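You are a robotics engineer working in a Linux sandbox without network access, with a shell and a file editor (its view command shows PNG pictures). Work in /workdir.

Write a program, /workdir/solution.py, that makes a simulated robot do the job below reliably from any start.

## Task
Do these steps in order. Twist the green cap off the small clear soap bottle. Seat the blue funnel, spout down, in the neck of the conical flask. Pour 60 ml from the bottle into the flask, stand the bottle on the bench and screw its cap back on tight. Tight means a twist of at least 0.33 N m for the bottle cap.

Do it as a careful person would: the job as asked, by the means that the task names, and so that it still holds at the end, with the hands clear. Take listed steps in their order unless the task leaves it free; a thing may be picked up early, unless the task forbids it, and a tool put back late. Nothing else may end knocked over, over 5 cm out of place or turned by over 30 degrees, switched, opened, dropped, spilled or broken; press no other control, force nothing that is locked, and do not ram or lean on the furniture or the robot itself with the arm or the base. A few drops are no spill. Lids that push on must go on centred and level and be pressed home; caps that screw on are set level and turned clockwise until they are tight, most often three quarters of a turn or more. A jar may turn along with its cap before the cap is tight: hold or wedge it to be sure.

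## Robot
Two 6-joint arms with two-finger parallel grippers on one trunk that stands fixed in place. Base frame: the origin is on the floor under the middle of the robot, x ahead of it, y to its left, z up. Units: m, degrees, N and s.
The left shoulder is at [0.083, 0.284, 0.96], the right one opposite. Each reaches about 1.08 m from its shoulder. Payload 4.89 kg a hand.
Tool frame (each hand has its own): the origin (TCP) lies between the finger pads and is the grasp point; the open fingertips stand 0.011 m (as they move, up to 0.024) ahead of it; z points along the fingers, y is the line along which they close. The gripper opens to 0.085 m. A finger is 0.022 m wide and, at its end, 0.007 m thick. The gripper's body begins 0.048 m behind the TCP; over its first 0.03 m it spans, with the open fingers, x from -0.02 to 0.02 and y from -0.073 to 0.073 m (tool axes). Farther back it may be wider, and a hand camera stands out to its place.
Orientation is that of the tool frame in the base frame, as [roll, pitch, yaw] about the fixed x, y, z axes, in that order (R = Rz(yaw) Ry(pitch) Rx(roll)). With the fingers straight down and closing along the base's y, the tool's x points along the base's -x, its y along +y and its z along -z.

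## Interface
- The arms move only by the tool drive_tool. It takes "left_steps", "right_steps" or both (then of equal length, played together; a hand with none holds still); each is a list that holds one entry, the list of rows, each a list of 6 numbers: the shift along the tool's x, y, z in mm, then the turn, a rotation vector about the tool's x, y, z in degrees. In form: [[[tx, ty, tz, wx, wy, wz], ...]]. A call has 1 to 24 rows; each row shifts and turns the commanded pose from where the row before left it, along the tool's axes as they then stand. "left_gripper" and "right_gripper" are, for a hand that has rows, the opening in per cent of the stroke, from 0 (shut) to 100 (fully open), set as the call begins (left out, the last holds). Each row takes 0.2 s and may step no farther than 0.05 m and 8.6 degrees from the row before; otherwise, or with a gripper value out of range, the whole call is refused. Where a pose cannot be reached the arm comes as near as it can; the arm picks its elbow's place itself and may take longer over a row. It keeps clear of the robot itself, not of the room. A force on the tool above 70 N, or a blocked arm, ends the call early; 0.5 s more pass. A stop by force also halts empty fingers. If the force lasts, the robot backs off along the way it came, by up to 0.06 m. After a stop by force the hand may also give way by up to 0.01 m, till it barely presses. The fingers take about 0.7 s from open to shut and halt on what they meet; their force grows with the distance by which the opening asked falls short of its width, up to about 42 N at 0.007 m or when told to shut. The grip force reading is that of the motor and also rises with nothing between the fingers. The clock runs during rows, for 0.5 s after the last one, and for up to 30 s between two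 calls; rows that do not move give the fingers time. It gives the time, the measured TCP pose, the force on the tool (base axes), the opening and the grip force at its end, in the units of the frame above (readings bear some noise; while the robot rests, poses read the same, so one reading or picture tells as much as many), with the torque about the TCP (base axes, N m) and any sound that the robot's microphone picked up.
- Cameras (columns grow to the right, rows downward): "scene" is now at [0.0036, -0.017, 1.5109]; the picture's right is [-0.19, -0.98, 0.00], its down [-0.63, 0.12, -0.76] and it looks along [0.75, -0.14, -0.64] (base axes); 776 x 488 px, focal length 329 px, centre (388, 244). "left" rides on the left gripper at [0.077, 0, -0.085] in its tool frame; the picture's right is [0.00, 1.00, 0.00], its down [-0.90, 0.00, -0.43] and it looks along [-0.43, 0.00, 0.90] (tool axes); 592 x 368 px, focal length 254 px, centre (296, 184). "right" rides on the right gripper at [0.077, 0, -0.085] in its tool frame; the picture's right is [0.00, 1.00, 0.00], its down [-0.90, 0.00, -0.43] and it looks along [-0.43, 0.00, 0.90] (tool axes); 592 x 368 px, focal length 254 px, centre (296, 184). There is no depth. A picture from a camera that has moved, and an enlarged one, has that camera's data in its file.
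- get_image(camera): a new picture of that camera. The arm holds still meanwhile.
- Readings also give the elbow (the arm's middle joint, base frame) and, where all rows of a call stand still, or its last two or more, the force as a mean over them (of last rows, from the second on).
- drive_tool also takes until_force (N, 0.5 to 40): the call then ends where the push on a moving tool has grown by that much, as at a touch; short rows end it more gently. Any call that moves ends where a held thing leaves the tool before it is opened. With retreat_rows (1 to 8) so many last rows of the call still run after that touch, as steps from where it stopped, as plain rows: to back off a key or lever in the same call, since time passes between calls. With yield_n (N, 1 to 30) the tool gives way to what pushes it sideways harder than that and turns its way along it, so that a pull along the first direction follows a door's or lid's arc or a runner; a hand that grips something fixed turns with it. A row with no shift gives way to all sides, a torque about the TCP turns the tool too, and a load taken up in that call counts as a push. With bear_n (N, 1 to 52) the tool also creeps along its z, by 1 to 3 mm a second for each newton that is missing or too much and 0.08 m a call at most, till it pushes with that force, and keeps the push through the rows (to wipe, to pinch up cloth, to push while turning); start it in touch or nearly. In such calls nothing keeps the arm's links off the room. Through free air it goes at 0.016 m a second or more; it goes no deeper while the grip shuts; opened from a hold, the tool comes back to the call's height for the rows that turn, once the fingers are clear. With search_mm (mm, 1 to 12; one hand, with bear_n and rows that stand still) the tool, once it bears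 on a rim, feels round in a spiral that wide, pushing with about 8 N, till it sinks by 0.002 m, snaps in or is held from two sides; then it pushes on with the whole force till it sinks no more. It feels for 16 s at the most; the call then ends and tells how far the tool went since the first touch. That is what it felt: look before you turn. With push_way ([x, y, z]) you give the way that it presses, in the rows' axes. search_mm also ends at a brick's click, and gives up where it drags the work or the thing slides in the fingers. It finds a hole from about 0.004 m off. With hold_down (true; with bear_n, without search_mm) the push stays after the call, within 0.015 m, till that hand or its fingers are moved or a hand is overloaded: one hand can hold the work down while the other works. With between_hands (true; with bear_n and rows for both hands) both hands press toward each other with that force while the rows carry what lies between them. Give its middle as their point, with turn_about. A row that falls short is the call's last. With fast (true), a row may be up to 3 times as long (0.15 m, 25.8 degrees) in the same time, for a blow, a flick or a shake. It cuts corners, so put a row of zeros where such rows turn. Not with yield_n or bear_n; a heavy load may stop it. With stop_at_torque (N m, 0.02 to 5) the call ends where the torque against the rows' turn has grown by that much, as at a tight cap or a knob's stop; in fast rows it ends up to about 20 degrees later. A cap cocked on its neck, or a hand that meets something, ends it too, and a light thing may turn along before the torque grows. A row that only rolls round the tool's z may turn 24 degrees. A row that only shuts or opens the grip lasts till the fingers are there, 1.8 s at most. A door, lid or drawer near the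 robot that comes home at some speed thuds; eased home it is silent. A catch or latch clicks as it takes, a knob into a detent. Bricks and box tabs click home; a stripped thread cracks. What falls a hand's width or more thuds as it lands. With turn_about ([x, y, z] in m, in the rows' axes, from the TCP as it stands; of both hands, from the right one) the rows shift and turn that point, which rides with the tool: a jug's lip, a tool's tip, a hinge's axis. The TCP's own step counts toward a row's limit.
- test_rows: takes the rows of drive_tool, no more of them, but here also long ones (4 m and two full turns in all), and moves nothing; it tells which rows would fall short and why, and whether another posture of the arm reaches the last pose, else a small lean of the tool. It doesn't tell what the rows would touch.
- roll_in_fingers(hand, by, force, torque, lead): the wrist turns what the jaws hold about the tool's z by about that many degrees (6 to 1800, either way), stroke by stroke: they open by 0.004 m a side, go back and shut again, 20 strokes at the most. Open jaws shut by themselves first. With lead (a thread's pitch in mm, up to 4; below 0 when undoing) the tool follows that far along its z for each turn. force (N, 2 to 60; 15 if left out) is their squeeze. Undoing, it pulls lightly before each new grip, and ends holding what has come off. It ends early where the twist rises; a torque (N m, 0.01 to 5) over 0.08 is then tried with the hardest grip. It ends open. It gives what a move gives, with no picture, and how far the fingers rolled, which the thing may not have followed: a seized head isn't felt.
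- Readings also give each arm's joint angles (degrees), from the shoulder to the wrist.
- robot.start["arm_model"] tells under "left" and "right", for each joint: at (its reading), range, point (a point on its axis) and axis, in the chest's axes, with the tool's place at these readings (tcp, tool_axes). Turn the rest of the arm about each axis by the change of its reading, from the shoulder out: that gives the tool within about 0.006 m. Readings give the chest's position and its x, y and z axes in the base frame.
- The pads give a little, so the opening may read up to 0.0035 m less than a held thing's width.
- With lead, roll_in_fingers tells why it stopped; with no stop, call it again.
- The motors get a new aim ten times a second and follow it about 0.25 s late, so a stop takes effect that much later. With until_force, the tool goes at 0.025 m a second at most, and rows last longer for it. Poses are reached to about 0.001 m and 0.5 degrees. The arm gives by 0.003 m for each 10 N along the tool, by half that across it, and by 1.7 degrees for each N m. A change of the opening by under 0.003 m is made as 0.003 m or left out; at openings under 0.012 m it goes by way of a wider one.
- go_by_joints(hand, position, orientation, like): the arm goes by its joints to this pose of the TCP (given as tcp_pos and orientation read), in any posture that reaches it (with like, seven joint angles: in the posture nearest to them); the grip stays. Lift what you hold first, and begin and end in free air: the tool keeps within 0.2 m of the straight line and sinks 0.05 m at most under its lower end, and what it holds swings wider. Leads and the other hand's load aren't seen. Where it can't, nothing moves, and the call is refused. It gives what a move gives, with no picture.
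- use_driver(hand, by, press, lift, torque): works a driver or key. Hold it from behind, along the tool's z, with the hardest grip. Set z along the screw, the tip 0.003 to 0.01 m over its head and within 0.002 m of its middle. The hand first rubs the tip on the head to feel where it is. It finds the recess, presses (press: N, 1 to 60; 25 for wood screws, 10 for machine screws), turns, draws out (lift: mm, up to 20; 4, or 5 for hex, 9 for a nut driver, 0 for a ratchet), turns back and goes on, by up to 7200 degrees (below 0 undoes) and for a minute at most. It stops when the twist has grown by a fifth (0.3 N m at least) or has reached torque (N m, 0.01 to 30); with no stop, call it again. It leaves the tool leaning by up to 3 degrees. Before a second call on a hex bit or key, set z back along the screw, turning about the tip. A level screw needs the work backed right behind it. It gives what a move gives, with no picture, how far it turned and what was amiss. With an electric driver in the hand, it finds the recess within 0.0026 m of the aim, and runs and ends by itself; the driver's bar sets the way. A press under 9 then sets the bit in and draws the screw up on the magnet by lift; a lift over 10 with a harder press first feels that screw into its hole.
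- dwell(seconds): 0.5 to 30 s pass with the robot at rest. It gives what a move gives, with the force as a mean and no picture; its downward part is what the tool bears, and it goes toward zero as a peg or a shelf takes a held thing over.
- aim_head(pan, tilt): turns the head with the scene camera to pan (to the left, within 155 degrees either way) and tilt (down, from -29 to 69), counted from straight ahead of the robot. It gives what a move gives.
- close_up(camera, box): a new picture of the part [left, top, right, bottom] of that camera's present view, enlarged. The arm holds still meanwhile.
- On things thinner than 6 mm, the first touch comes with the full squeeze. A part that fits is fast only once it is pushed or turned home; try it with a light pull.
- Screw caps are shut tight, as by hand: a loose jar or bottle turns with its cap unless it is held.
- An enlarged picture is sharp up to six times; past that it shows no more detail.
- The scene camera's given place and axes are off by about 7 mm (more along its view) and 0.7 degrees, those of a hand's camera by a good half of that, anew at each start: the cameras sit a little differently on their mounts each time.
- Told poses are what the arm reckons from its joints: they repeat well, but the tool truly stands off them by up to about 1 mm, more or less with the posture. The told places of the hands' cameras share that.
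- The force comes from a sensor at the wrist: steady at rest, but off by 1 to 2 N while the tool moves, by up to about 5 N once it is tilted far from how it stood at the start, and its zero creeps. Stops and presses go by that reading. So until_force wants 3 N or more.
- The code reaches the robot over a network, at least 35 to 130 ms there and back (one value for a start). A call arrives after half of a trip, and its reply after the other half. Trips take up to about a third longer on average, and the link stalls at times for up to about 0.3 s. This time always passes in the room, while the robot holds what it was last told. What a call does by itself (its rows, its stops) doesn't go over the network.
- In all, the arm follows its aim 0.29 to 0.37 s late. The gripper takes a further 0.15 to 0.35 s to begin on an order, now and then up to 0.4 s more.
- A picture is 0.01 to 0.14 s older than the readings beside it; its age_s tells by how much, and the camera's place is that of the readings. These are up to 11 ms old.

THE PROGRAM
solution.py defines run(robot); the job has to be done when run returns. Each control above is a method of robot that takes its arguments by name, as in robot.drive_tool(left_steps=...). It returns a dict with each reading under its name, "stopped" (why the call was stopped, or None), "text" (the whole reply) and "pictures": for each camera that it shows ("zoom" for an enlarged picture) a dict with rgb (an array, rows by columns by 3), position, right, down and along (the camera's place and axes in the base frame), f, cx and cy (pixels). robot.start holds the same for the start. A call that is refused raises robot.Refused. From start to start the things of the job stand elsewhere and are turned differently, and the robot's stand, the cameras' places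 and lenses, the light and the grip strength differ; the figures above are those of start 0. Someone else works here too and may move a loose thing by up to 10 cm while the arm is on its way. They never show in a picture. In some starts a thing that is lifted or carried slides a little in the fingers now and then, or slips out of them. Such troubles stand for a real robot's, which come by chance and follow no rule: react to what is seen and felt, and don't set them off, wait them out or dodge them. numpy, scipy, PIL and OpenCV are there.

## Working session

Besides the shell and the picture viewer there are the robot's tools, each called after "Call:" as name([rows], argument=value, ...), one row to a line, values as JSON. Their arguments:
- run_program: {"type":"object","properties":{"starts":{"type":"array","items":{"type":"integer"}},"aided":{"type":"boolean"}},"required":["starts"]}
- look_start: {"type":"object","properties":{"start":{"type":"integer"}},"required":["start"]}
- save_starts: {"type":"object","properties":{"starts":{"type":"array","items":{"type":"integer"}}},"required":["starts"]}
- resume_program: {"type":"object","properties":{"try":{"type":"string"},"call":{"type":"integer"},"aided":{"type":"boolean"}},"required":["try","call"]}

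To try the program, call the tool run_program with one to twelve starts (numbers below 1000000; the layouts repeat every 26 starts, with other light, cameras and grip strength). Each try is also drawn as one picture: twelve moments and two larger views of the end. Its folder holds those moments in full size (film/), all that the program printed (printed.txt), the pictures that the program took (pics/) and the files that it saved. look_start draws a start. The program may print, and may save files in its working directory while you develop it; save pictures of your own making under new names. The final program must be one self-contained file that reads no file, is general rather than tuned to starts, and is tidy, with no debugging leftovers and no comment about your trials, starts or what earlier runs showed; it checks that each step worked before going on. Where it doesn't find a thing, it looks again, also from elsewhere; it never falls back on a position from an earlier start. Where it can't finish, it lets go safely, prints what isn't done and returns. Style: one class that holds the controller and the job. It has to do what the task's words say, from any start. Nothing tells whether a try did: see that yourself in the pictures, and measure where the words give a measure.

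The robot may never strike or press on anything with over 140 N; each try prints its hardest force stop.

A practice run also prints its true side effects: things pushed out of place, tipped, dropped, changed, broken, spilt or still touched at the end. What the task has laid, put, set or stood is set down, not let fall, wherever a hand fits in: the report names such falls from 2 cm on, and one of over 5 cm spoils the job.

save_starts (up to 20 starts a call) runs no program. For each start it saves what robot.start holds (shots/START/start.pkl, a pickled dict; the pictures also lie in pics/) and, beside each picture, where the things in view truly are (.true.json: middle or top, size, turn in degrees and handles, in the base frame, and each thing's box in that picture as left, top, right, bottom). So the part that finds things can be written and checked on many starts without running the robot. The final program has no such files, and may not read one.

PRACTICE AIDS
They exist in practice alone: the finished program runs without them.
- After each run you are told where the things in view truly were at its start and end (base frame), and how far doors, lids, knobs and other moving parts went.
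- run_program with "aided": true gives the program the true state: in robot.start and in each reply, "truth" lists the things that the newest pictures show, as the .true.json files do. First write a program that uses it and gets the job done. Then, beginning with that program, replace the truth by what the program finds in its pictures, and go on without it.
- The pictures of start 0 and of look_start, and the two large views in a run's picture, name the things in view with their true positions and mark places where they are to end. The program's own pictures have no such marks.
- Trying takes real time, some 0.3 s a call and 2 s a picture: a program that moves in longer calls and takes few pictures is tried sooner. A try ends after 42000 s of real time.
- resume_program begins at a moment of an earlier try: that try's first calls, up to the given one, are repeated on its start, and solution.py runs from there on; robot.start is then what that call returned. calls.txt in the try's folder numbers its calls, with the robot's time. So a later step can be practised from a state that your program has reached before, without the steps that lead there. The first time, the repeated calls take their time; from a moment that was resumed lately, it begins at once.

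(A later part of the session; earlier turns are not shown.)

```bash
cd /workdir && ls && wc -l job.py && cat build.py whole.py && sed -n 1,330p job.py
```

```text
__pycache__
build.py
dev.py
ds.py
dsx.py
ed.py
ev.py
ev2.py
evx.py
fake.py
fing.py
fing2.py
job.py
joint.py
lg.py
lib.py
mont.py
pics
runs
shots
show.py
solution.py
start0
summ.py
t.py
t2.py
t3.py
tmp
top.py
viz.py
vz.py
whole.py
1793 job.py
import re, sys
s = open('/workdir/job.py').read()
s = s.replace("    def note(self, *what):\n        pass\n\n", "")
s = ''.join(l for l in s.splitlines(True) if not l.strip().startswith('self.note('))
assert 'note(' not in s
compile(s, 'solution.py', 'exec')
open('/workdir/solution.py', 'w').write(s)
print(len(s.splitlines()), 'lines; longest', max(map(len, s.splitlines())))
import sys; sys.path.insert(0, '/workdir')
from dev import *
def run(robot):
    Dev(robot).run()
"""Uncap the soap bottle, seat the funnel in the flask, pour 60 ml through it and cap the bottle again."""
from contextlib import contextmanager
from types import SimpleNamespace

import cv2
import numpy as np
from numpy.linalg import norm
from scipy.ndimage import map_coordinates
from scipy.spatial.distance import cdist
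from scipy.spatial.transform import Rotation

AHEAD, LEFT, UP = np.eye(3)
BENCH = 0.8
MIDDLE = np.array([0.9, 0, BENCH])
SIDE = {'left': -1, 'right': 1}
OTHER = {'left': 'right', 'right': 'left'}

# The things are bodies of revolution: (radius, height) along their own axes, in m.
SHAPES = {
    'bottle': [(0, 0), (0.0303, 0), (0.0303, 0.0955), (0.0145, 0.12), (0.0145, 0.138), (0, 0.138)],
    'cap': [(0, 0), (0.01835, 0), (0.01835, 0.017), (0, 0.017)],
    'funnel': [(0, 0), (0.0571, 0), (0.0571, 0.006), (0.0082, 0.0708), (0.0052, 0.125), (0, 0.125)],
    'flask': [(0, 0), (0.0372, 0), (0.0416, 0.0075), (0.0188, 0.1003), (0.0188, 0.135), (0, 0.135)],
}
# A thing on its side: the height of its origin and the slope of its axis.
LYING = {'cap': (0.01835, 0), 'bottle': (0.0303, 0), 'funnel': (0.0547, 23.5)}
FLASK_INSIDE = [(0, 0.003), (0.0323, 0.003), (0.0394, 0.0072), (0.0165, 0.1), (0.0165, 0.135), (0, 0.135)]
# What the bottle keeps (ml) when it is tipped by so many degrees.
CAPACITY = np.array([(60, 252), (70, 220), (74, 195), (78, 163), (86, 92), (90, 58), (96, 19), (104, 0)])
WANTED = 60
# Less than this (ml) lies in the flask as drops and shows no level. A pool's edge stands this far (m) above its level.
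PUDDLE = 20
MENISCUS = 0.002
CAP_SEAT = 0.1228
FUNNEL_SEAT = 0.1995
STEADY_GRIP = 0.062
POUR_GRIP = 0.042
CAP_GRIP = 0.025
THREAD = 3
TIGHT = 0.5
PINCH = 29
ROOMY = 0.03
DARK, GREEN, BLUE, WATERY, PALE = range(5)
TINT = {'bottle': PALE, 'flask': DARK, 'cap': GREEN, 'funnel': BLUE}

# A hand camera's nominal place and axes in the tool frame, and the edges of an open finger (mm)
# by which its real mounting is measured: from, to, and the way to the darker side.
EYE = np.array([0.077, 0, -0.085])
EYE_AXES = np.array([[0, -0.90276, -0.43017], [1, 0, 0], [0, -0.43017, 0.90276]])
FINGER_EDGES = np.array([
    [(11, 45.4, 7.7), (11, 48.3, 7.7), (0, 0, -1)],
    [(6, 42.68, 10.9), (-5, 42.68, 10.9), (0, 0, -1)],
    [(-10.82, 42.68, 0.7), (-10.82, 42.66, -24.5), (1, 0, 0)],
    [(11, 44.1, 3.7), (11, 44.1, -24.5), (0, -1, 0)],
    [(11, 49.36, -6.3), (11, 49.35, -24.5), (0, 1, 0)],
    [(11, 45.2, -26.6), (11, 48.2, -26.6), (0, 0, -1)]]) / 1000

# Balls (x, y, z, radius) that wrap the gripper's body, its camera and the last wrist link.
HAND_BALLS = np.array([
    (0, 0.05, -0.062, 0.025), (0, -0.05, -0.062, 0.025), (0, 0, -0.066, 0.024), (0, 0, -0.095, 0.041),
    (0, 0, -0.13, 0.041), (0, 0, -0.165, 0.042), (0, 0, -0.2, 0.044), (0, 0, -0.242, 0.047),
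    (0, 0, -0.265, 0.044), (0.084, 0, -0.102, 0.026), (0.053, 0, -0.102, 0.015)])


class SoapJob:
    """Controller for the two arms and the job that they do."""

    def __init__(self, robot):
        self.robot = robot
        self.read = robot.start
        self.model = robot.start.get('arm_model')
        self.lens = dict(robot.start.get('pictures') or {})
        self.mount = {camera: (np.zeros(3), np.eye(3)) for camera in ('scene', 'left', 'right')}
        self.things = {}
        self.doubt = {}
        self.plain = dict.fromkeys(self.mount, 0)
        self.held = {'left': None, 'right': None}
        self.astray = set()
        self.fallen = {}
        self.capped = True
        self.tight = False
        self.seated = False
        self.edge = 0.5
        self.machine = None
        self.tab = None
        self.poured = 0
        self.doses = []
        self.content = 250
        self.letdowns = dict.fromkeys(SIDE, 0)

    # ------------------------------------------------------------------ geometry

    @staticmethod
    def unit(v):
        return np.asarray(v, float) / norm(v)

    def turn(self, axis, degrees):
        return Rotation.from_rotvec(self.unit(axis) * np.radians(degrees)).as_matrix()

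    def angle(self, a, b):
        return np.degrees(np.arctan2(norm(np.cross(a, b)), a @ b))

    def frame(self, axis, toward):
        """Axes whose z is `axis` and whose x leans to `toward`."""
        z = self.unit(axis)
        y = self.unit(np.cross(z, toward))
        return np.column_stack([np.cross(y, z), y, z])

    def aim(self, azimuth, pitch, roll=0):
        """Tool axes with the fingers pitched down; at roll 0 the camera hangs below them."""
        return self.turn(UP, azimuth) @ self.turn(LEFT, 90 + pitch) @ self.turn(UP, roll)

    @staticmethod
    def grid(x, y, z):
        return np.mgrid[-x:x + 1, -y:y + 1, -z:z + 1].reshape(3, -1).T

    def level(self, azimuth):
        return self.turn(UP, azimuth) @ AHEAD

    def where(self, name):
        """Origin and axis of a thing, in the base frame."""
        if name == 'cap' and self.capped:
            origin, axis = self.where('bottle')
            return origin + CAP_SEAT * axis, axis
        if name == 'funnel' and self.seated:
            return self.things['flask'][0] + FUNNEL_SEAT * UP, -UP
        for hand, load in self.held.items():
            if load and load.name == name:
                p, R = self.pose(hand)
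                return p + R @ load.origin, R @ load.axis
        return self.things[name]

    def put(self, name, origin, axis):
        """Notes where a thing has been seen."""
        if name == 'cap' and self.capped:
            name, origin = 'bottle', origin - CAP_SEAT * axis
        if name == 'funnel' and self.seated:
            name, origin, axis = 'flask', np.r_[origin[:2], BENCH], UP
        for hand, load in self.held.items():
            if load and load.name == name:
                p, R = self.pose(hand)
                load.origin, load.axis = R.T @ (origin - p), R.T @ axis
                return
        self.things[name] = (origin, axis)

    def middle(self, name):
        origin, axis = self.where(name)
        return origin + axis * SHAPES[name][-1][1] / 2

    # ------------------------------------------------------------------ the arms' reach and room

    def pose(self, hand):
        angles = self.read[hand + '_orientation']
        return np.array(self.read[hand + '_tcp_pos']), Rotation.from_euler('xyz', angles, degrees=True).as_matrix()

    def flip(self, hand):
        """1 in the wrist's usual posture; -1 in the one that keeps it over level fingers."""
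        return 1 if self.read[hand + '_joint angles'][5] > 0 else -1

    def base(self, hand):
        return np.array(self.read['chest position']) + self.model[hand]['point'][0]

    def bearing(self, hand, p):
        way = p - self.base(hand)
        return np.degrees(np.arctan2(way[1], way[0]))

    def posture(self, hand, p, R, flip):
        """Joint angles and link directions for a tool pose; `fits` tells if the arm can take it."""
        side, z = SIDE[hand], R[:, 2]
        wrist = p - 0.242 * z - self.base(hand)
        heading = np.arctan2(wrist[1], wrist[0]) - side * np.arcsin(min(1, 0.134 / norm(wrist[:2])))
        out = np.array([np.cos(heading), np.sin(heading), 0])
        across = np.array([-out[1], out[0], 0])
        link = -flip * self.unit(np.cross(across, z))
        far, high = (wrist - 0.1 * link) @ out, wrist[2] - 0.1 * link[2]
        elbow = np.arccos(np.clip((far ** 2 + high ** 2 - 0.425 ** 2 - 0.392 ** 2) / (2 * 0.425 * 0.392), -1, 1))
        lean = np.arctan2(far, high) - np.arctan2(0.392 * np.sin(elbow), 0.425 + 0.392 * np.cos(elbow))
        joints = np.degrees([side * heading, lean, 0, elbow, lean + elbow - np.arctan2(link @ out, link[2]) + np.pi / 2,
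                             flip * np.arccos(np.clip(side * across @ z, -1, 1)),
                             side * np.arctan2(link @ R[:, 1], -link @ R[:, 0])])
        joints[4] = (joints[4] + 76) % 360 - 76
        low, top = np.array(self.model[hand]['range']).T
        spare = np.array([3, 3, 0, 6, 3, 3, 2])
        fits = np.all((joints >= low + spare) & (joints <= top - spare)) and abs(joints[5]) > 12 and norm(wrist[:2]) > 0.24
        return SimpleNamespace(joints=joints, fits=fits, link=link, inward=side * across,
                               elbow=self.base(hand) + 0.425 * (np.sin(lean) * out + np.cos(lean) * UP))

    def hand_balls(self, hand, width=None):
        """Balls round the gripper, in its tool frame."""
        half = (self.read[hand + '_width'] if width is None else width) / 2
        ahead = 0.013 * (1 - (half / 0.0426) ** 3)
        fingers = [(0, s * (half + y), z + ahead, r) for s in (1, -1)
                   for y, z, r in ((0.004, 0, 0.012), (0.008, -0.018, 0.014), (0.016, -0.038, 0.018))]
        return np.vstack([fingers, HAND_BALLS])

    def load_balls(self, hand):
        """Small balls on the skin of what a hand holds, in its tool frame."""
        load = self.held[hand]
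        if not load:
            return np.zeros((0, 4))
        radius, height = np.array(SHAPES[load.name][1:-1]).T
        heights = np.linspace(0, height[-1], 7)
        x, y, z = self.frame(load.axis, LEFT + 0.3 * AHEAD).T
        ring = np.array([np.cos(a) * x + np.sin(a) * y for a in np.arange(10) * np.pi / 5])
        skin = load.origin + heights[:, None, None] * z + np.interp(heights, height, radius)[:, None, None] * ring
        return np.c_[skin.reshape(-1, 3), np.full(70, 0.004)]

    def arm_balls(self, hand, p, R, arm, width=None):
        """Balls round the whole arm in the base frame."""
        tool = self.hand_balls(hand, width)
        knee = p - 0.242 * R[:, 2] - 0.1 * arm.link
        balls = [(*(knee + 0.05 * arm.link), 0.042), (*(knee - 0.02 * arm.link), 0.046)]
        balls += [(*(knee - k * arm.inward), 0.044) for k in (0.05, 0.1, 0.145)]
        balls += [(*(arm.elbow + t * (knee - 0.127 * arm.inward - arm.elbow)), 0.046) for t in np.arange(0.15, 1, 0.14)]
        balls += [(*(arm.elbow + k * arm.inward), 0.07) for k in (0.03, 0.14)]
        balls += [(*(arm.elbow + t * (self.base(hand) - arm.elbow) + 0.138 * arm.inward), 0.06) for t in (0.2, 0.4, 0.6)]
        return np.vstack([np.c_[p + tool[:, :3] @ R.T, tool[:, 3]], balls])

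    def standing_balls(self, hand):
        p, R = self.pose(hand)
        return self.arm_balls(hand, p, R, self.posture(hand, p, R, self.flip(hand)))

    def swept_balls(self, hand, poses, flip, width=None):
        """Balls round an arm and round its load over these poses; None if one is out of reach."""
        arms, loads = [], []
        load = self.load_balls(hand)
        for p, R in poses:
            arm = self.posture(hand, p, R, flip)
            if not arm.fits:
                return None
            arms.append(self.arm_balls(hand, p, R, arm, width))
            loads.append(np.c_[p + load[:, :3] @ R.T, load[:, 3]])
        return np.vstack(arms), np.vstack(arms + loads)

    @staticmethod
    def apart(some, others):
        return (cdist(some[:, :3], others[:, :3]) - some[:, 3:] - others[:, 3]).min()

    def gap(self, name, points):
        """Distance of points from a thing; below zero inside it."""
        origin, axis = self.where(name)
        shape = np.array(SHAPES[name], float)
        height = (points - origin) @ axis
        flat = np.c_[norm(points - origin - height[:, None] * axis, axis=1), height]
        start, run = shape[:-1], np.diff(shape, axis=0)
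        t = np.clip(((flat[:, None] - start) * run).sum(2) / (run ** 2).sum(1), 0, 1)
        distance = norm(flat[:, None] - start - t[..., None] * run, axis=2).min(1)
        inside = flat[:, 0] < np.interp(height, shape[1:-1, 1], shape[1:-1, 0], 0, 0)
        return np.where(inside, -distance, distance)

    def room(self, hand, poses, flip=None, skip=(), width=None):
        """Least clearance of an arm and its load over these poses; -1 if one is out of reach."""
        swept = self.swept_balls(hand, poses, flip or self.flip(hand), width)
        if swept is None:
            return -1
        arms, balls = swept
        centres, radii = balls[:, :3], balls[:, 3]
        over_bench = np.hypot(np.maximum(self.edge - arms[:, 0], 0), np.maximum(arms[:, 2] - BENCH, 0)) - arms[:, 3]
        gaps = [over_bench + np.where(arms[:, 3] < 0.015, 0.03, 0.02)]
        if self.machine is not None:
            outside = np.c_[self.machine - centres[:, :2], centres[:, 2] - BENCH - 0.2]
            gaps.append(norm(np.maximum(outside, 0), axis=1) - radii)
        in_hand = [item.name for item in (self.held[hand],) if item]
        gaps += [self.gap(name, centres) - radii for name in self.things if name not in (*skip, *in_hand)]
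        if self.seated and self.tab is not None and 'funnel' not in skip:
            gaps.append(norm(centres - self.where('funnel')[0] - 0.066 * self.tab, axis=1) - radii - 0.013)
        if 'arm' not in skip or self.held[OTHER[hand]]:
            gaps.append(self.apart(balls, self.standing_balls(OTHER[hand])))
        return min(g.min() for g in gaps)

    def line(self, hand, start, end, flip=None, step=0.04, swing=7):
        """Poses along a straight way on which the last joint turns evenly, so that it never winds up."""
        (p0, R0), (p1, R1) = start, end
        flip = flip or self.flip(hand)
        roll0, roll1 = (self.posture(hand, p, R, flip).joints[6] for p, R in (start, end))
        normal = np.cross(R0[:, 2], R1[:, 2]) + 1e-9 * R0[:, 0]
        bend = self.angle(R0[:, 2], R1[:, 2])
        count = int(max(norm(p1 - p0) / step, bend / swing, abs(roll1 - roll0) / swing)) + 1
        while True:
            poses = [start]
            for t in np.arange(1, count) / count:
                p, R = p0 + t * (p1 - p0), self.turn(normal, t * bend) @ R0
                roll = roll0 + t * (roll1 - roll0) - self.posture(hand, p, R, flip).joints[6]
                poses.append((p, R @ self.turn(UP, SIDE[hand] * roll)))
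            poses.append(end)
            worst = min(np.trace(a[1].T @ b[1]) for a, b in zip(poses, poses[1:]))
            if np.degrees(np.arccos(np.clip((worst - 1) / 2, -1, 1))) < swing + 1 or count > 150:
                return poses[1:]
            count = int(count * 1.3) + 1

    def chain(self, hand, stops, flip=None, **pace):
        return [pose for a, b in zip(stops, stops[1:]) for pose in self.line(hand, a, b, flip, **pace)]

    def cruise(self, hand, p, R, flip=None, extra=0):
        """The pose over `p` from which on the hand and its load pass above the things, drawn in if need be."""
        flip = flip or self.flip(hand)
        load = self.load_balls(hand)
        balls = self.arm_balls(hand, p, R, self.posture(hand, p, R, flip))[:22]
        balls = np.vstack([balls, np.c_[p + load[:, :3] @ R.T, load[:, 3]]])
        rise = BENCH + 0.17 + extra - (balls[:, 2] - balls[:, 3]).min()
        high = p + UP * max(rise, 0)
        for _ in range(12):
            if rise <= 0 or self.posture(hand, high, R, flip).joints[3] > 16:
                break
            high = high - 0.01 * self.level(self.bearing(hand, p))
        return high, R

    # ------------------------------------------------------------------ moving

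    def call(self, control, **arguments):
        try:
            reply = getattr(self.robot, control)(**arguments)
        except self.robot.Refused as refusal:
            raise RuntimeError(f'{control} was refused: {refusal}')
        if 'left_tcp_pos' in reply:
            self.read = reply
        return reply

    def follow(self, hand, poses, opening=None, **options):
        """Drives a hand through poses. Returns True if a touch that was asked for ended it."""
        p, R = self.pose(hand)
        for first in range(0, len(poses), 24):
            rows = []
            for p1, R1 in poses[first:first + 24]:
                rows.append([*map(float, R.T @ (p1 - p) * 1000),
                             *map(float, Rotation.from_matrix(R.T @ R1).as_rotvec(degrees=True))])
                p, R = p1, R1
            if opening is not None:
                options[hand + '_gripper'] = opening
            stopped = self.call('drive_tool', **{hand + '_steps': [rows]}, **options)['stopped']
```

```bash
cd /workdir && sed -n 330,760p job.py
```

```text
            stopped = self.call('drive_tool', **{hand + '_steps': [rows]}, **options)['stopped']
            self.check_loads(stopped or '')
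            if stopped and ('until_force' in options or 'search_mm' in options):
                return True
            if stopped:
                raise RuntimeError(f'the {hand} arm stopped: {stopped}')
        reached, turned = self.pose(hand)
        if norm(reached - p) > 0.015 or self.angle(turned[:, 2], R[:, 2]) > 5:
            raise RuntimeError(f'the {hand} arm fell short')
        return False

    def check_loads(self, stopped):
        """Raises if a load has left its hand, or has slid until the fingers caught it at a slimmer part."""
        for hand, load in self.held.items():
            gone = 'left the tool' in stopped and f'({hand} hand)' in stopped
            if load and (gone or self.read[hand + '_width'] < load.width - 0.004):
                width = self.call('dwell', seconds=1)[hand + '_width']
                if width > 0.02:
                    load.width = width
                    self.examine(hand)
                    raise RuntimeError(f'the {load.name} slid in the {hand} hand')
                self.things[load.name] = self.where(load.name)
                self.held[hand] = None
                self.astray.add(load.name)
                raise RuntimeError(f'the {load.name} slipped out of the {hand} hand')

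    def go(self, hand, p, R=None, step=0.03, swing=6, **options):
        here = self.pose(hand)
        return self.follow(hand, self.line(hand, here, (p, here[1] if R is None else R), step=step, swing=swing), **options)

    def trim(self, hand, p, R):
        """Takes out what is left of the error after a move."""
        for _ in range(2):
            at, turned = self.pose(hand)
            if norm(at - p) < 0.0007 and Rotation.from_matrix(turned.T @ R).magnitude() < 0.009:
                break
            self.follow(hand, [(p, R)] * 2)

    def creep(self, hand, p, R=None, force=6):
        """A slow move that is not meant to touch anything."""
        if self.go(hand, p, R, step=0.005, until_force=force):
            raise RuntimeError(f'the {hand} hand met something')

    def travel(self, hand, p, R, opening=None):
        """Goes up, across above the things, and down to a pose."""
        here, goal = self.pose(hand), (p, R)
        if opening is None and norm(here[0] - p) < 0.005 and np.trace(here[1].T @ R) > 2.998:
            return
        pace = dict(step=0.03, swing=6) if self.held[hand] else {}
        tight = [max(0, ROOMY - self.room(hand, [end])) for end in (here, goal)]
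        best, most = None, 0.004
        for extra, inward in [(extra, inward) for inward in (0, 0.1, 0.2) for extra in (0, 0.06, 0.12, 0.2)]:
            rise, descent = self.cruise(hand, *here, extra=extra), self.cruise(hand, *goal, extra=extra)
            detour = [(q - inward * AHEAD, S) for q, S in (rise, descent) if inward]
            legs = [self.chain(hand, stops, **pace) for stops in ([here, rise], [rise, *detour, descent], [descent, goal])]
            room = min(self.room(hand, leg) + min(allowance, 0.05) for leg, allowance in zip(legs, (tight[0], 0, tight[1])))
            if room > most:
                best, most = sum(legs, []), room
            if most > ROOMY - 0.004:
                break
        if best is None:
            raise RuntimeError(f'no free way for the {hand} arm')
        self.follow(hand, best, opening)

    def lift(self, hand):
        """Lifts the load above the other things and looks how it hangs."""
        self.travel(hand, *self.cruise(hand, *self.pose(hand)))
        self.examine(hand)

    def lookout(self, hand, flip):
        side = SIDE[hand]
        return np.array([0.55, -0.36 * side, 1.2]), self.aim(30 * side, 42) if flip > 0 else self.aim(20 * side, 15, 180)

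    def park(self, hand, flip=None):
        """Takes a hand to its lookout beside the work, and there into the wrist posture asked for."""
        self.travel(hand, *self.lookout(hand, self.flip(hand)))
        if not self.held[hand] and self.read[hand + '_width'] < 0.08:
            self.fingers(hand, 100)
        if flip and flip != self.flip(hand):
            p, R = self.lookout(hand, flip)
            self.call('go_by_joints', hand=hand, position=p.tolist(),
                      orientation=Rotation.from_matrix(R).as_euler('xyz', degrees=True).tolist(),
                      like=self.posture(hand, p, R, flip).joints.tolist())
            if flip != self.flip(hand):
                raise RuntimeError(f'the {hand} wrist did not turn over')

    def lean_in(self, hand):
        """Takes a hand from its lookout to over the middle of the bench."""
        p, R = self.lookout(hand, self.flip(hand))
        self.travel(hand, p + [0.12, 0.28 * SIDE[hand], 0], self.turn(UP, -25 * SIDE[hand]) @ R)

    def fingers(self, hand, opening):
        self.follow(hand, [self.pose(hand)] * 2, opening)
        return self.read[hand + '_width']

    def take(self, hand, name, least, most):
        """Shuts the fingers on a thing and checks its width."""
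        origin, axis = self.where(name)
        width = self.fingers(hand, 0)
        if not least <= width <= most:
            self.astray.add(name)
            raise RuntimeError(f'the {hand} fingers shut to {width:.4f} m, not on the {name}')
        p, R = self.pose(hand)
        load = SimpleNamespace(name=name, origin=R.T @ (origin - p), axis=R.T @ axis, width=width)
        if width > 0.012:
            load.origin[1] -= (load.origin - load.origin @ load.axis * load.axis)[1]
        self.held[hand] = load
        self.doubt[name] = 0.002 ** 2 * np.eye(2)
        self.fallen.pop(name, None)

    def let_go(self, hand, opening):
        load = self.held[hand]
        p, R = self.pose(hand)
        self.things[load.name] = (p + R @ load.origin, R @ load.axis)
        self.held[hand] = None
        self.doubt[load.name] = 0.005 ** 2 * np.eye(2)
        self.fingers(hand, opening)

    # ------------------------------------------------------------------ seeing

    def camera(self, name, picture=None):
        """A camera's true place and axes, and its picture in the tints that bring out the things."""
        shift, twist = self.mount[name]
        told = picture or self.lens[name]
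        axes = np.column_stack([told['right'], told['down'], told['along']])
        eye = np.array(told['position'])
        if name != 'scene':
            p, R = self.pose(name)
            eye, axes = p + R @ EYE, axes if picture else R @ EYE_AXES
        view = SimpleNamespace(name=name, eye=eye + axes @ shift, axes=axes @ twist, f=told['f'], rgb=told['rgb'],
                               centre=np.array([told['cx'], told['cy']]), size=np.array(told['rgb'].shape[1::-1]))
        if picture:
            red, green, blue = np.log(cv2.GaussianBlur(told['rgb'].astype(np.float32), (0, 0), 0.8) + 12).transpose(2, 0, 1)
            light = red + green + blue
            view.blinds = np.vstack([self.standing_balls(hand)[:6 if hand == name else None] for hand in SIDE])
            watery = (blue + green - 2 * red) / 0.07 - light / 0.5
            # The clear bottle is a little bluer than the bench, and less so than what is truly blue.
            view.tints = np.stack([-light / 0.24, (green - (red + blue) / 2) / 0.12, (blue - red) / 0.25, watery,
                                   -abs(watery - self.plain[name] - 6)])
            view.blurred = {1: view.tints}
        return view

    @staticmethod
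    def project(view, points):
        seen = (points - view.eye) @ view.axes
        return view.centre + view.f * seen[..., :2] / np.maximum(seen[..., 2:], 1e-3)

    def picture(self, name, box=None):
        if box is None:
            picture = self.call('get_image', camera=name)['pictures'][name]
            self.lens[name] = picture
        else:
            picture = self.call('close_up', camera=name, box=[int(v) for v in box])['pictures']['zoom']
        return self.camera(name, picture)

    def close_up(self, name, point, radius):
        """An enlarged picture of a ball of space, or None if that camera does not see it."""
        view = self.camera(name)
        depth = (point - view.eye) @ view.axes[:, 2]
        centre = self.project(view, point)
        if depth < 0.03 or np.any(centre < 5) or np.any(centre > view.size - 5):
            return None
        stretch = norm(point - view.eye) / depth
        half = np.clip(view.f * radius * stretch / depth, view.size[1] / 12, view.size[1] / 2) * view.size / view.size[1]
        corner = np.clip(centre - half, 0, view.size - 2 * half)
        return self.picture(name, [*corner, *(corner + 2 * half)])

    @staticmethod
    def behind(balls, eye, points):
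        """For each point, whether one of the balls stands between it and the eye."""
        ways = points - eye
        t = np.clip(ways @ (balls[:, :3] - eye).T / (ways ** 2).sum(1)[:, None], 0, 1)
        return np.any(norm(eye + t[..., None] * ways[:, None] - balls[:, :3], axis=2) < 0.7 * balls[:, 3], axis=1)

    def hidden(self, name, point):
        """Whether an arm stands between a camera and a point."""
        balls = np.vstack([self.standing_balls(hand) for hand in SIDE if hand != name])
        return self.behind(balls, self.camera(name).eye, point[None])[0]

    def silhouette(self, shape, origin, axis, eye):
        """Points on a shape's silhouette as seen from `eye`, with their outward normals, radial ways and heights."""
        r, s = np.array(shape).T
        high = (eye - origin) @ axis
        x, y, _ = self.frame(axis, eye - origin).T
        far = (eye - origin) @ x
        length = np.hypot(np.diff(r), np.diff(s))
        out, up = np.diff(s) / length, -np.diff(r) / length
        step = length.sum() / 70
        marks = []
        for i in range(len(length)):
            cosine = (out[i] * r[i] + up[i] * (s[i] - high)) / (out[i] * far + 1e-12)
            if abs(cosine) < 1:
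                count = max(1, int(length[i] / step))
                marks += [(r[i] + t * (r[i + 1] - r[i]), s[i] + t * (s[i + 1] - s[i]), sign * np.arccos(cosine), out[i], up[i])
                          for t in (np.arange(count) + 0.5) / count for sign in (1, -1)]
            if i and out[i - 1] * up[i] > up[i - 1] * out[i]:
                for a in np.linspace(0, 2 * np.pi, max(12, int(2 * np.pi * r[i] / step)), endpoint=False):
                    before, after = (out[j] * (r[i] - far * np.cos(a)) + up[j] * (s[i] - high) for j in (i - 1, i))
                    if before * after < 0:
                        marks.append((r[i], s[i], a, abs(after) * out[i - 1] + abs(before) * out[i],
                                      abs(after) * up[i - 1] + abs(before) * up[i]))
        radius, height, around, outward, upward = np.array(marks).T[..., None]
        radial = np.cos(around) * x + np.sin(around) * y
        points, normals = origin + radius * radial + height * axis, outward * radial + upward * axis
        rays = (points - eye) / norm(points - eye, axis=1)[:, None]
        probes = points[:, None] + np.linspace(-1, 1, 61)[:, None] * s[-1] * rays[:, None] - origin
        along = probes @ axis
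        covered = norm(probes - along[..., None] * axis, axis=2) < np.interp(along, s[1:-1], r[1:-1], 0, 0) - 0.0004
        free = ~covered.any(1)
        return points[free], normals[free], radial[free], height[free]

    def outline(self, name, origin, axis, eye):
        """Edge marks of a thing as seen from `eye`: points, outward normals and the tint that shows them."""
        points, normals, radial, height = self.silhouette(SHAPES[name], origin, axis, eye)
        clear = np.full(len(points), True)
        if name == 'bottle':
            # The label hides its middle, and lower down the liquid shows better than the wall round it.
            clear = abs(height[:, 0] - 0.044) > 0.031
            within = points - (0.002 * radial - 0.0045 * (height == 0) * axis)
            points, normals = np.vstack([points, within]), np.vstack([normals, normals])
            clear = np.r_[clear & (height[:, 0] > 0.044), clear & (height[:, 0] < 0.044)]
        if name == 'flask':
            # The glass shows as a double line at the sides; of its foot only the floor within shows.
            within, outward, _, high = self.silhouette(FLASK_INSIDE, origin, axis, eye)
            points, normals = np.vstack([points, within]), np.vstack([normals, outward])
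            clear = np.r_[abs(radial @ self.frame(axis, eye - origin)[:, 0]) < 0.6, high[:, 0] < 0.134]
        marks = points[clear], normals[clear], np.full(clear.sum(), TINT[name])
        if name == 'bottle' and self.capped:
            bare = (marks[0] - origin) @ axis < 0.115
            cap = self.outline('cap', origin + CAP_SEAT * axis, axis, eye)
            marks = [np.concatenate([own[bare], more]) for own, more in zip(marks, cap)]
        return marks

    @staticmethod
    def flat_normals(view, normals):
        flat = normals @ view.axes[:, :2]
        return flat / norm(flat, axis=1)[:, None]

    def scan(self, view, marks, shifts, blur=1.0):
        """How well edge marks fit the picture when they are moved by each of the shifts."""
        points, normals, tints = marks
        blur = round(2 * blur) / 2
        if blur not in view.blurred:
            view.blurred[blur] = np.stack([cv2.GaussianBlur(tint, (0, 0), blur * 0.7) for tint in view.tints])
        images = view.blurred[blur]
        normals = self.flat_normals(view, normals) * (blur + 0.3)
        pixels = self.project(view, points + shifts[:, None])
        inner, outer = (np.clip((pixels + sign * normals).astype(int), 0, view.size - 1) for sign in (-1, 1))
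        rise = images[tints, inner[..., 1], inner[..., 0]] - images[tints, outer[..., 1], outer[..., 0]]
        return np.clip(rise, -1, 1).mean(1)

    def edges(self, view, marks, reach):
        """For each mark: how far out (m) the picture's edge lies, how clear it is, a pixel's size, and if it is in sight."""
        points, normals, tints = marks
        pixel = ((points - view.eye) @ view.axes[:, 2]).clip(0.01) / view.f
        span = np.clip(reach / np.median(pixel), 2, 60)
        steps = np.arange(-np.ceil(span) - 1.5, np.ceil(span) + 2, 0.5)
        start = self.project(view, points)
        spots = start[:, None] + self.flat_normals(view, normals)[:, None] * steps[:, None] - 0.5
        values = np.zeros(spots.shape[:2])
        for tint in set(tints):
            chosen = tints == tint
            values[chosen] = map_coordinates(view.tints[tint], spots[chosen].T[::-1], order=1, mode='nearest').T
        rise, steps = values[:, :-6] - values[:, 6:], steps[3:-3]
        peak = (np.sign(rise) * np.sqrt(abs(rise)) * np.exp(-0.4 * (steps / span) ** 2)).argmax(1).clip(1, len(steps) - 2)
        rows = np.arange(len(peak))
        for _ in range(2):
            peak = (peak + np.stack([rise[rows, peak + k] for k in (-1, 0, 1)]).argmax(0) - 1).clip(1, len(steps) - 2)
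        before, at, after = (rise[rows, peak + k] for k in (-1, 0, 1))
        offset = steps[peak] + 0.5 * np.clip((before - after) / (2 * np.minimum(before - 2 * at + after, -1e-6)), -1, 1)
        seen = np.all((start > 3) & (start < view.size - 3), axis=1) & ~self.behind(view.blinds, view.eye, points)
        slant = norm(normals @ view.axes[:, :2], axis=1) / norm(normals, axis=1)
        return offset * pixel * slant, np.clip(at, 0, 1) * seen, pixel, seen

    def align(self, views, marks_from, pivot, axes, spread, reach, start=np.zeros(3)):
        """Moves a rigid model until its edge marks lie on the pictures' edges.

        `spread` is how far it may be expected to shift (m) along `axes` and to turn (degrees) about them.
        Returns the shift, the rotation about the pivot, and for each view the share of marks that fit."""
        scale = np.r_[spread[:3], np.radians(spread[3:])]
        state = np.r_[axes.T @ start, 0, 0, 0] / np.maximum(scale, 1e-9)
        for narrowing in (1, 0.7, 0.4, 0.25, 0.15, 0.1, 0.1):
            shift = axes @ (state * scale)[:3]
            rotation = Rotation.from_rotvec(axes @ (state * scale)[3:]).as_matrix()
            slopes, misses, trusts, tolerances, shares = [], [], [], [], []
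            for view in views:
                points, normals, tints = marks_from(rotation.T @ (view.eye - pivot - shift) + pivot)
                arms = (points - pivot) @ rotation.T
                normals = normals @ rotation.T / norm(normals, axis=1)[:, None]
                miss, clear, pixel, seen = self.edges(view, (pivot + shift + arms, normals, tints), reach * narrowing)
                fitting = (abs(miss) < np.maximum(1.3 * pixel, 0.0008 * len(views))) * np.clip(2 * clear, 0, 1)
                shares.append(fitting.mean() / max(seen.mean(), 0.6))
                slopes.append(np.c_[normals @ axes, np.cross(arms, normals) @ axes] * scale)
                misses.append(miss)
                trusts.append(clear / (pixel + 0.0005 * pixel * view.f) ** 2)
                tolerances.append(np.maximum(0.7 * pixel, 0.35 * reach * narrowing))
            slope, miss, trust, tolerance = map(np.concatenate, (slopes, misses, trusts, tolerances))
            change = np.zeros(6)
            for _ in range(5):
                weight = trust / (1 + ((miss - slope @ change) / tolerance) ** 2) ** 2
                change = np.linalg.solve(slope.T @ (slope * weight[:, None]) + np.eye(6), slope.T @ (weight * miss) - state)
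            state = state + change
        return axes @ (state * scale)[:3], Rotation.from_rotvec(axes @ (state * scale)[3:]).as_matrix(), shares

    def remount(self, view, marks_from, shifts, spread, reach, blur, least):
        """Corrects a camera's mounting so that things whose places are known appear there, if the `least` share fits."""
        start = shifts[self.scan(view, marks_from(view.eye), shifts, blur).argmax()]
        shift, rotation, (share,) = self.align([view], marks_from, view.eye, view.axes, spread, reach, start)
        self.note('remount', view.name, round(share, 2))
        if share > least:
            old_shift, old_twist = self.mount[view.name]
            self.mount[view.name] = (old_shift - old_twist @ view.axes.T @ rotation.T @ shift,
                                     old_twist @ view.axes.T @ rotation.T @ view.axes)
        return share > least

    def calibrate_hand(self, hand, over):
        """Measures a hand camera's mounting from the open fingers, seen against the bright bench."""
        self.go(hand, np.array([over[0], -SIDE[hand] * over[1], 1.19]), self.aim(0, 90), step=0.04, swing=7, opening=100)
        self.call('dwell', seconds=0.5)
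        view = self.picture(hand, [86, 106, 506, 367])
        view.blinds = view.blinds[:0]
        R = view.axes @ self.mount[hand][1].T @ EYE_AXES.T
        lines = np.vstack([FINGER_EDGES, FINGER_EDGES * [1, -1, 1]]) @ R.T
        first, last, darker = (np.repeat(lines[:, i], 8, axis=0) for i in range(3))
        points = self.pose(hand)[0] + first + np.tile(np.linspace(0, 1, 8), len(lines))[:, None] * (last - first)

        def marks_from(eye):
            normals = np.cross(points - eye, last - first)
            return points, -np.sign((normals * darker).sum(1))[:, None] * normals, np.full(len(points), DARK)

        shifts = self.grid(11, 11, 24) / 1000 @ view.axes.T
        return self.remount(view, marks_from, shifts, [0.003, 0.003, 0.007, 0.25, 0.25, 0.25], 0.001, 2.5, 0.75)

    def standing(self, name, spot):
        """Origin and axis of a thing that rests in its present way at a spot of the bench."""
        if name == 'funnel' and self.seated:
            return np.r_[spot[:2], BENCH + FUNNEL_SEAT], -UP
        height, axis = self.fallen.get(name, (CAP_SEAT * (name == 'cap' and self.capped), UP))
        return np.r_[spot[:2], BENCH + height], axis

    def resting(self, name, spot):
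        """The origins and axes with which a thing can rest on the bench, its middle over a spot."""
        ways = [(0, UP)] + [(0.017, -UP)] * (name == 'cap')
        if name in LYING:
            ways += [(LYING[name][0], self.aim(azimuth, LYING[name][1])[:, 2]) for azimuth in range(0, 360, 15)]
        return [(np.r_[spot[:2] - axis[:2] * SHAPES[name][-1][1] / 2, BENCH + height], axis) for height, axis in ways]

    def search(self, view, name, around, span):
        """The likeliest spots for a standing thing within `span` of a spot, best first."""
        found = []
        step = 0.003
        block = self.grid(10, 10, 0) * step
        for dx in np.arange(-span[0], span[0] + 0.03, 20 * step):
            for dy in np.arange(-span[1], span[1] + 0.03, 20 * step):
                origin, axis = self.standing(name, around[:2] + [dx, dy])
                centre = self.project(view, origin)
                if np.all((centre > -20) & (centre < view.size + 20)):
                    blur = max(1, 0.002 * view.f / norm(origin - view.eye))
                    scores = self.scan(view, self.outline(name, origin, axis, view.eye), block, blur)
                    found.append((scores.max(), origin + block[scores.argmax()]))
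        spots = []
        for score, spot in sorted(found, key=lambda item: -item[0]):
            if score > 0.2 and all(norm(spot - earlier) > 0.02 for earlier in spots):
                spots.append(spot)
        return spots[:4]

    def confirm(self, camera, name, spot, margin=0.006):
        """Looks closely at a spot. If the thing rests there, gives its origin, the doubt about it and the share that fits."""
        origin, axis = self.standing(name, spot)
        radius, height = np.max(SHAPES[name], axis=0)
        centre = origin + axis * height / 2
        view = None if self.hidden(camera, centre) else self.close_up(camera, centre, np.hypot(radius, height / 2) + margin)
        if view is None:
            return None
        count = int(margin / 0.0015)
        start = self.likeliest(name, [view], [(0, origin, axis)], self.grid(count, count, 1) * 0.0015, 0.0015)[1] - origin
        lean = 3 * (name == 'funnel' and self.seated)
        shift, _, (share,) = self.align([view], lambda eye: self.outline(name, origin, axis, eye), centre, np.eye(3),
                                        [0.02, 0.02, 0.001, lean, lean, 0], 0.003 + 0.001 * lean, start)
        # A camera tells direction well and distance poorly; the known height makes up for that unless the view is flat.
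        distance, ray = norm(centre - view.eye), self.unit(centre - view.eye)
        along = np.outer(ray, ray)
        weight = (np.eye(3) - along) / (0.001 + 0.003 * distance) ** 2 + along / (0.001 + 0.03 * distance) ** 2
        doubt = np.linalg.inv(weight[:2, :2])
        origin = origin + np.r_[shift[:2] + doubt @ weight[:2, 2] * shift[2], 0]
        self.note('confirm', camera, name, origin.round(4), round(share, 2), shift[2].round(4))
        return SimpleNamespace(origin=origin, doubt=doubt, share=share) if share > 0.5 else None

    def note(self, *what):
        pass

    def overview(self):
        return self.close_up('scene', np.array([0.92, 0.02, BENCH + 0.03]), 0.36)

    def by_distance(self, point, first=None):
        return sorted(self.mount, key=lambda camera: (camera != first, norm(self.camera(camera).eye - point)))

    def find(self, name, cameras):
        """Finds a resting thing from where the cameras are now: at its last place, else anywhere."""
        known = self.owner(name) in self.things
        around = self.where(name)[0] if known else MIDDLE
        if known and any(self.sighted(mark, self.confirm(camera, mark, around, 0.009), 0.7)
                         for camera in cameras for mark in self.marks(name)):
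            return True
        for camera in cameras:
            view = self.overview() if camera == 'scene' else self.picture(camera)
            for mark in self.marks(name):
                for spot in self.search(view, mark, around, (0.15, 0.15) if known else (0.3, 0.48)):
                    if self.vacant(mark, spot) and self.sighted(mark, self.confirm(camera, mark, spot)):
                        return True
        return False

    def sighted(self, name, sight, clear=0):
        """Weighs a sighting against what was known. One at odds with that counts only if so `clear` a share fits."""
        if sight is None:
            return False
        owner = self.owner(name)
        origin, doubt = sight.origin, sight.doubt
        if owner in self.doubt:
            before, vague = self.where(name)[0], self.doubt[owner] + 0.0007 ** 2 * np.eye(2)
            change = (origin - before)[:2]
            weight = np.linalg.inv(vague + doubt)
            if change @ weight @ change < 3 ** 2:
                origin, doubt = before[:2] + vague @ weight @ change, vague @ weight @ doubt
            elif sight.share < clear:
                return False
        self.doubt[owner] = doubt
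        self.put(name, *self.standing(name, origin))
        return True

    def owner(self, name):
```

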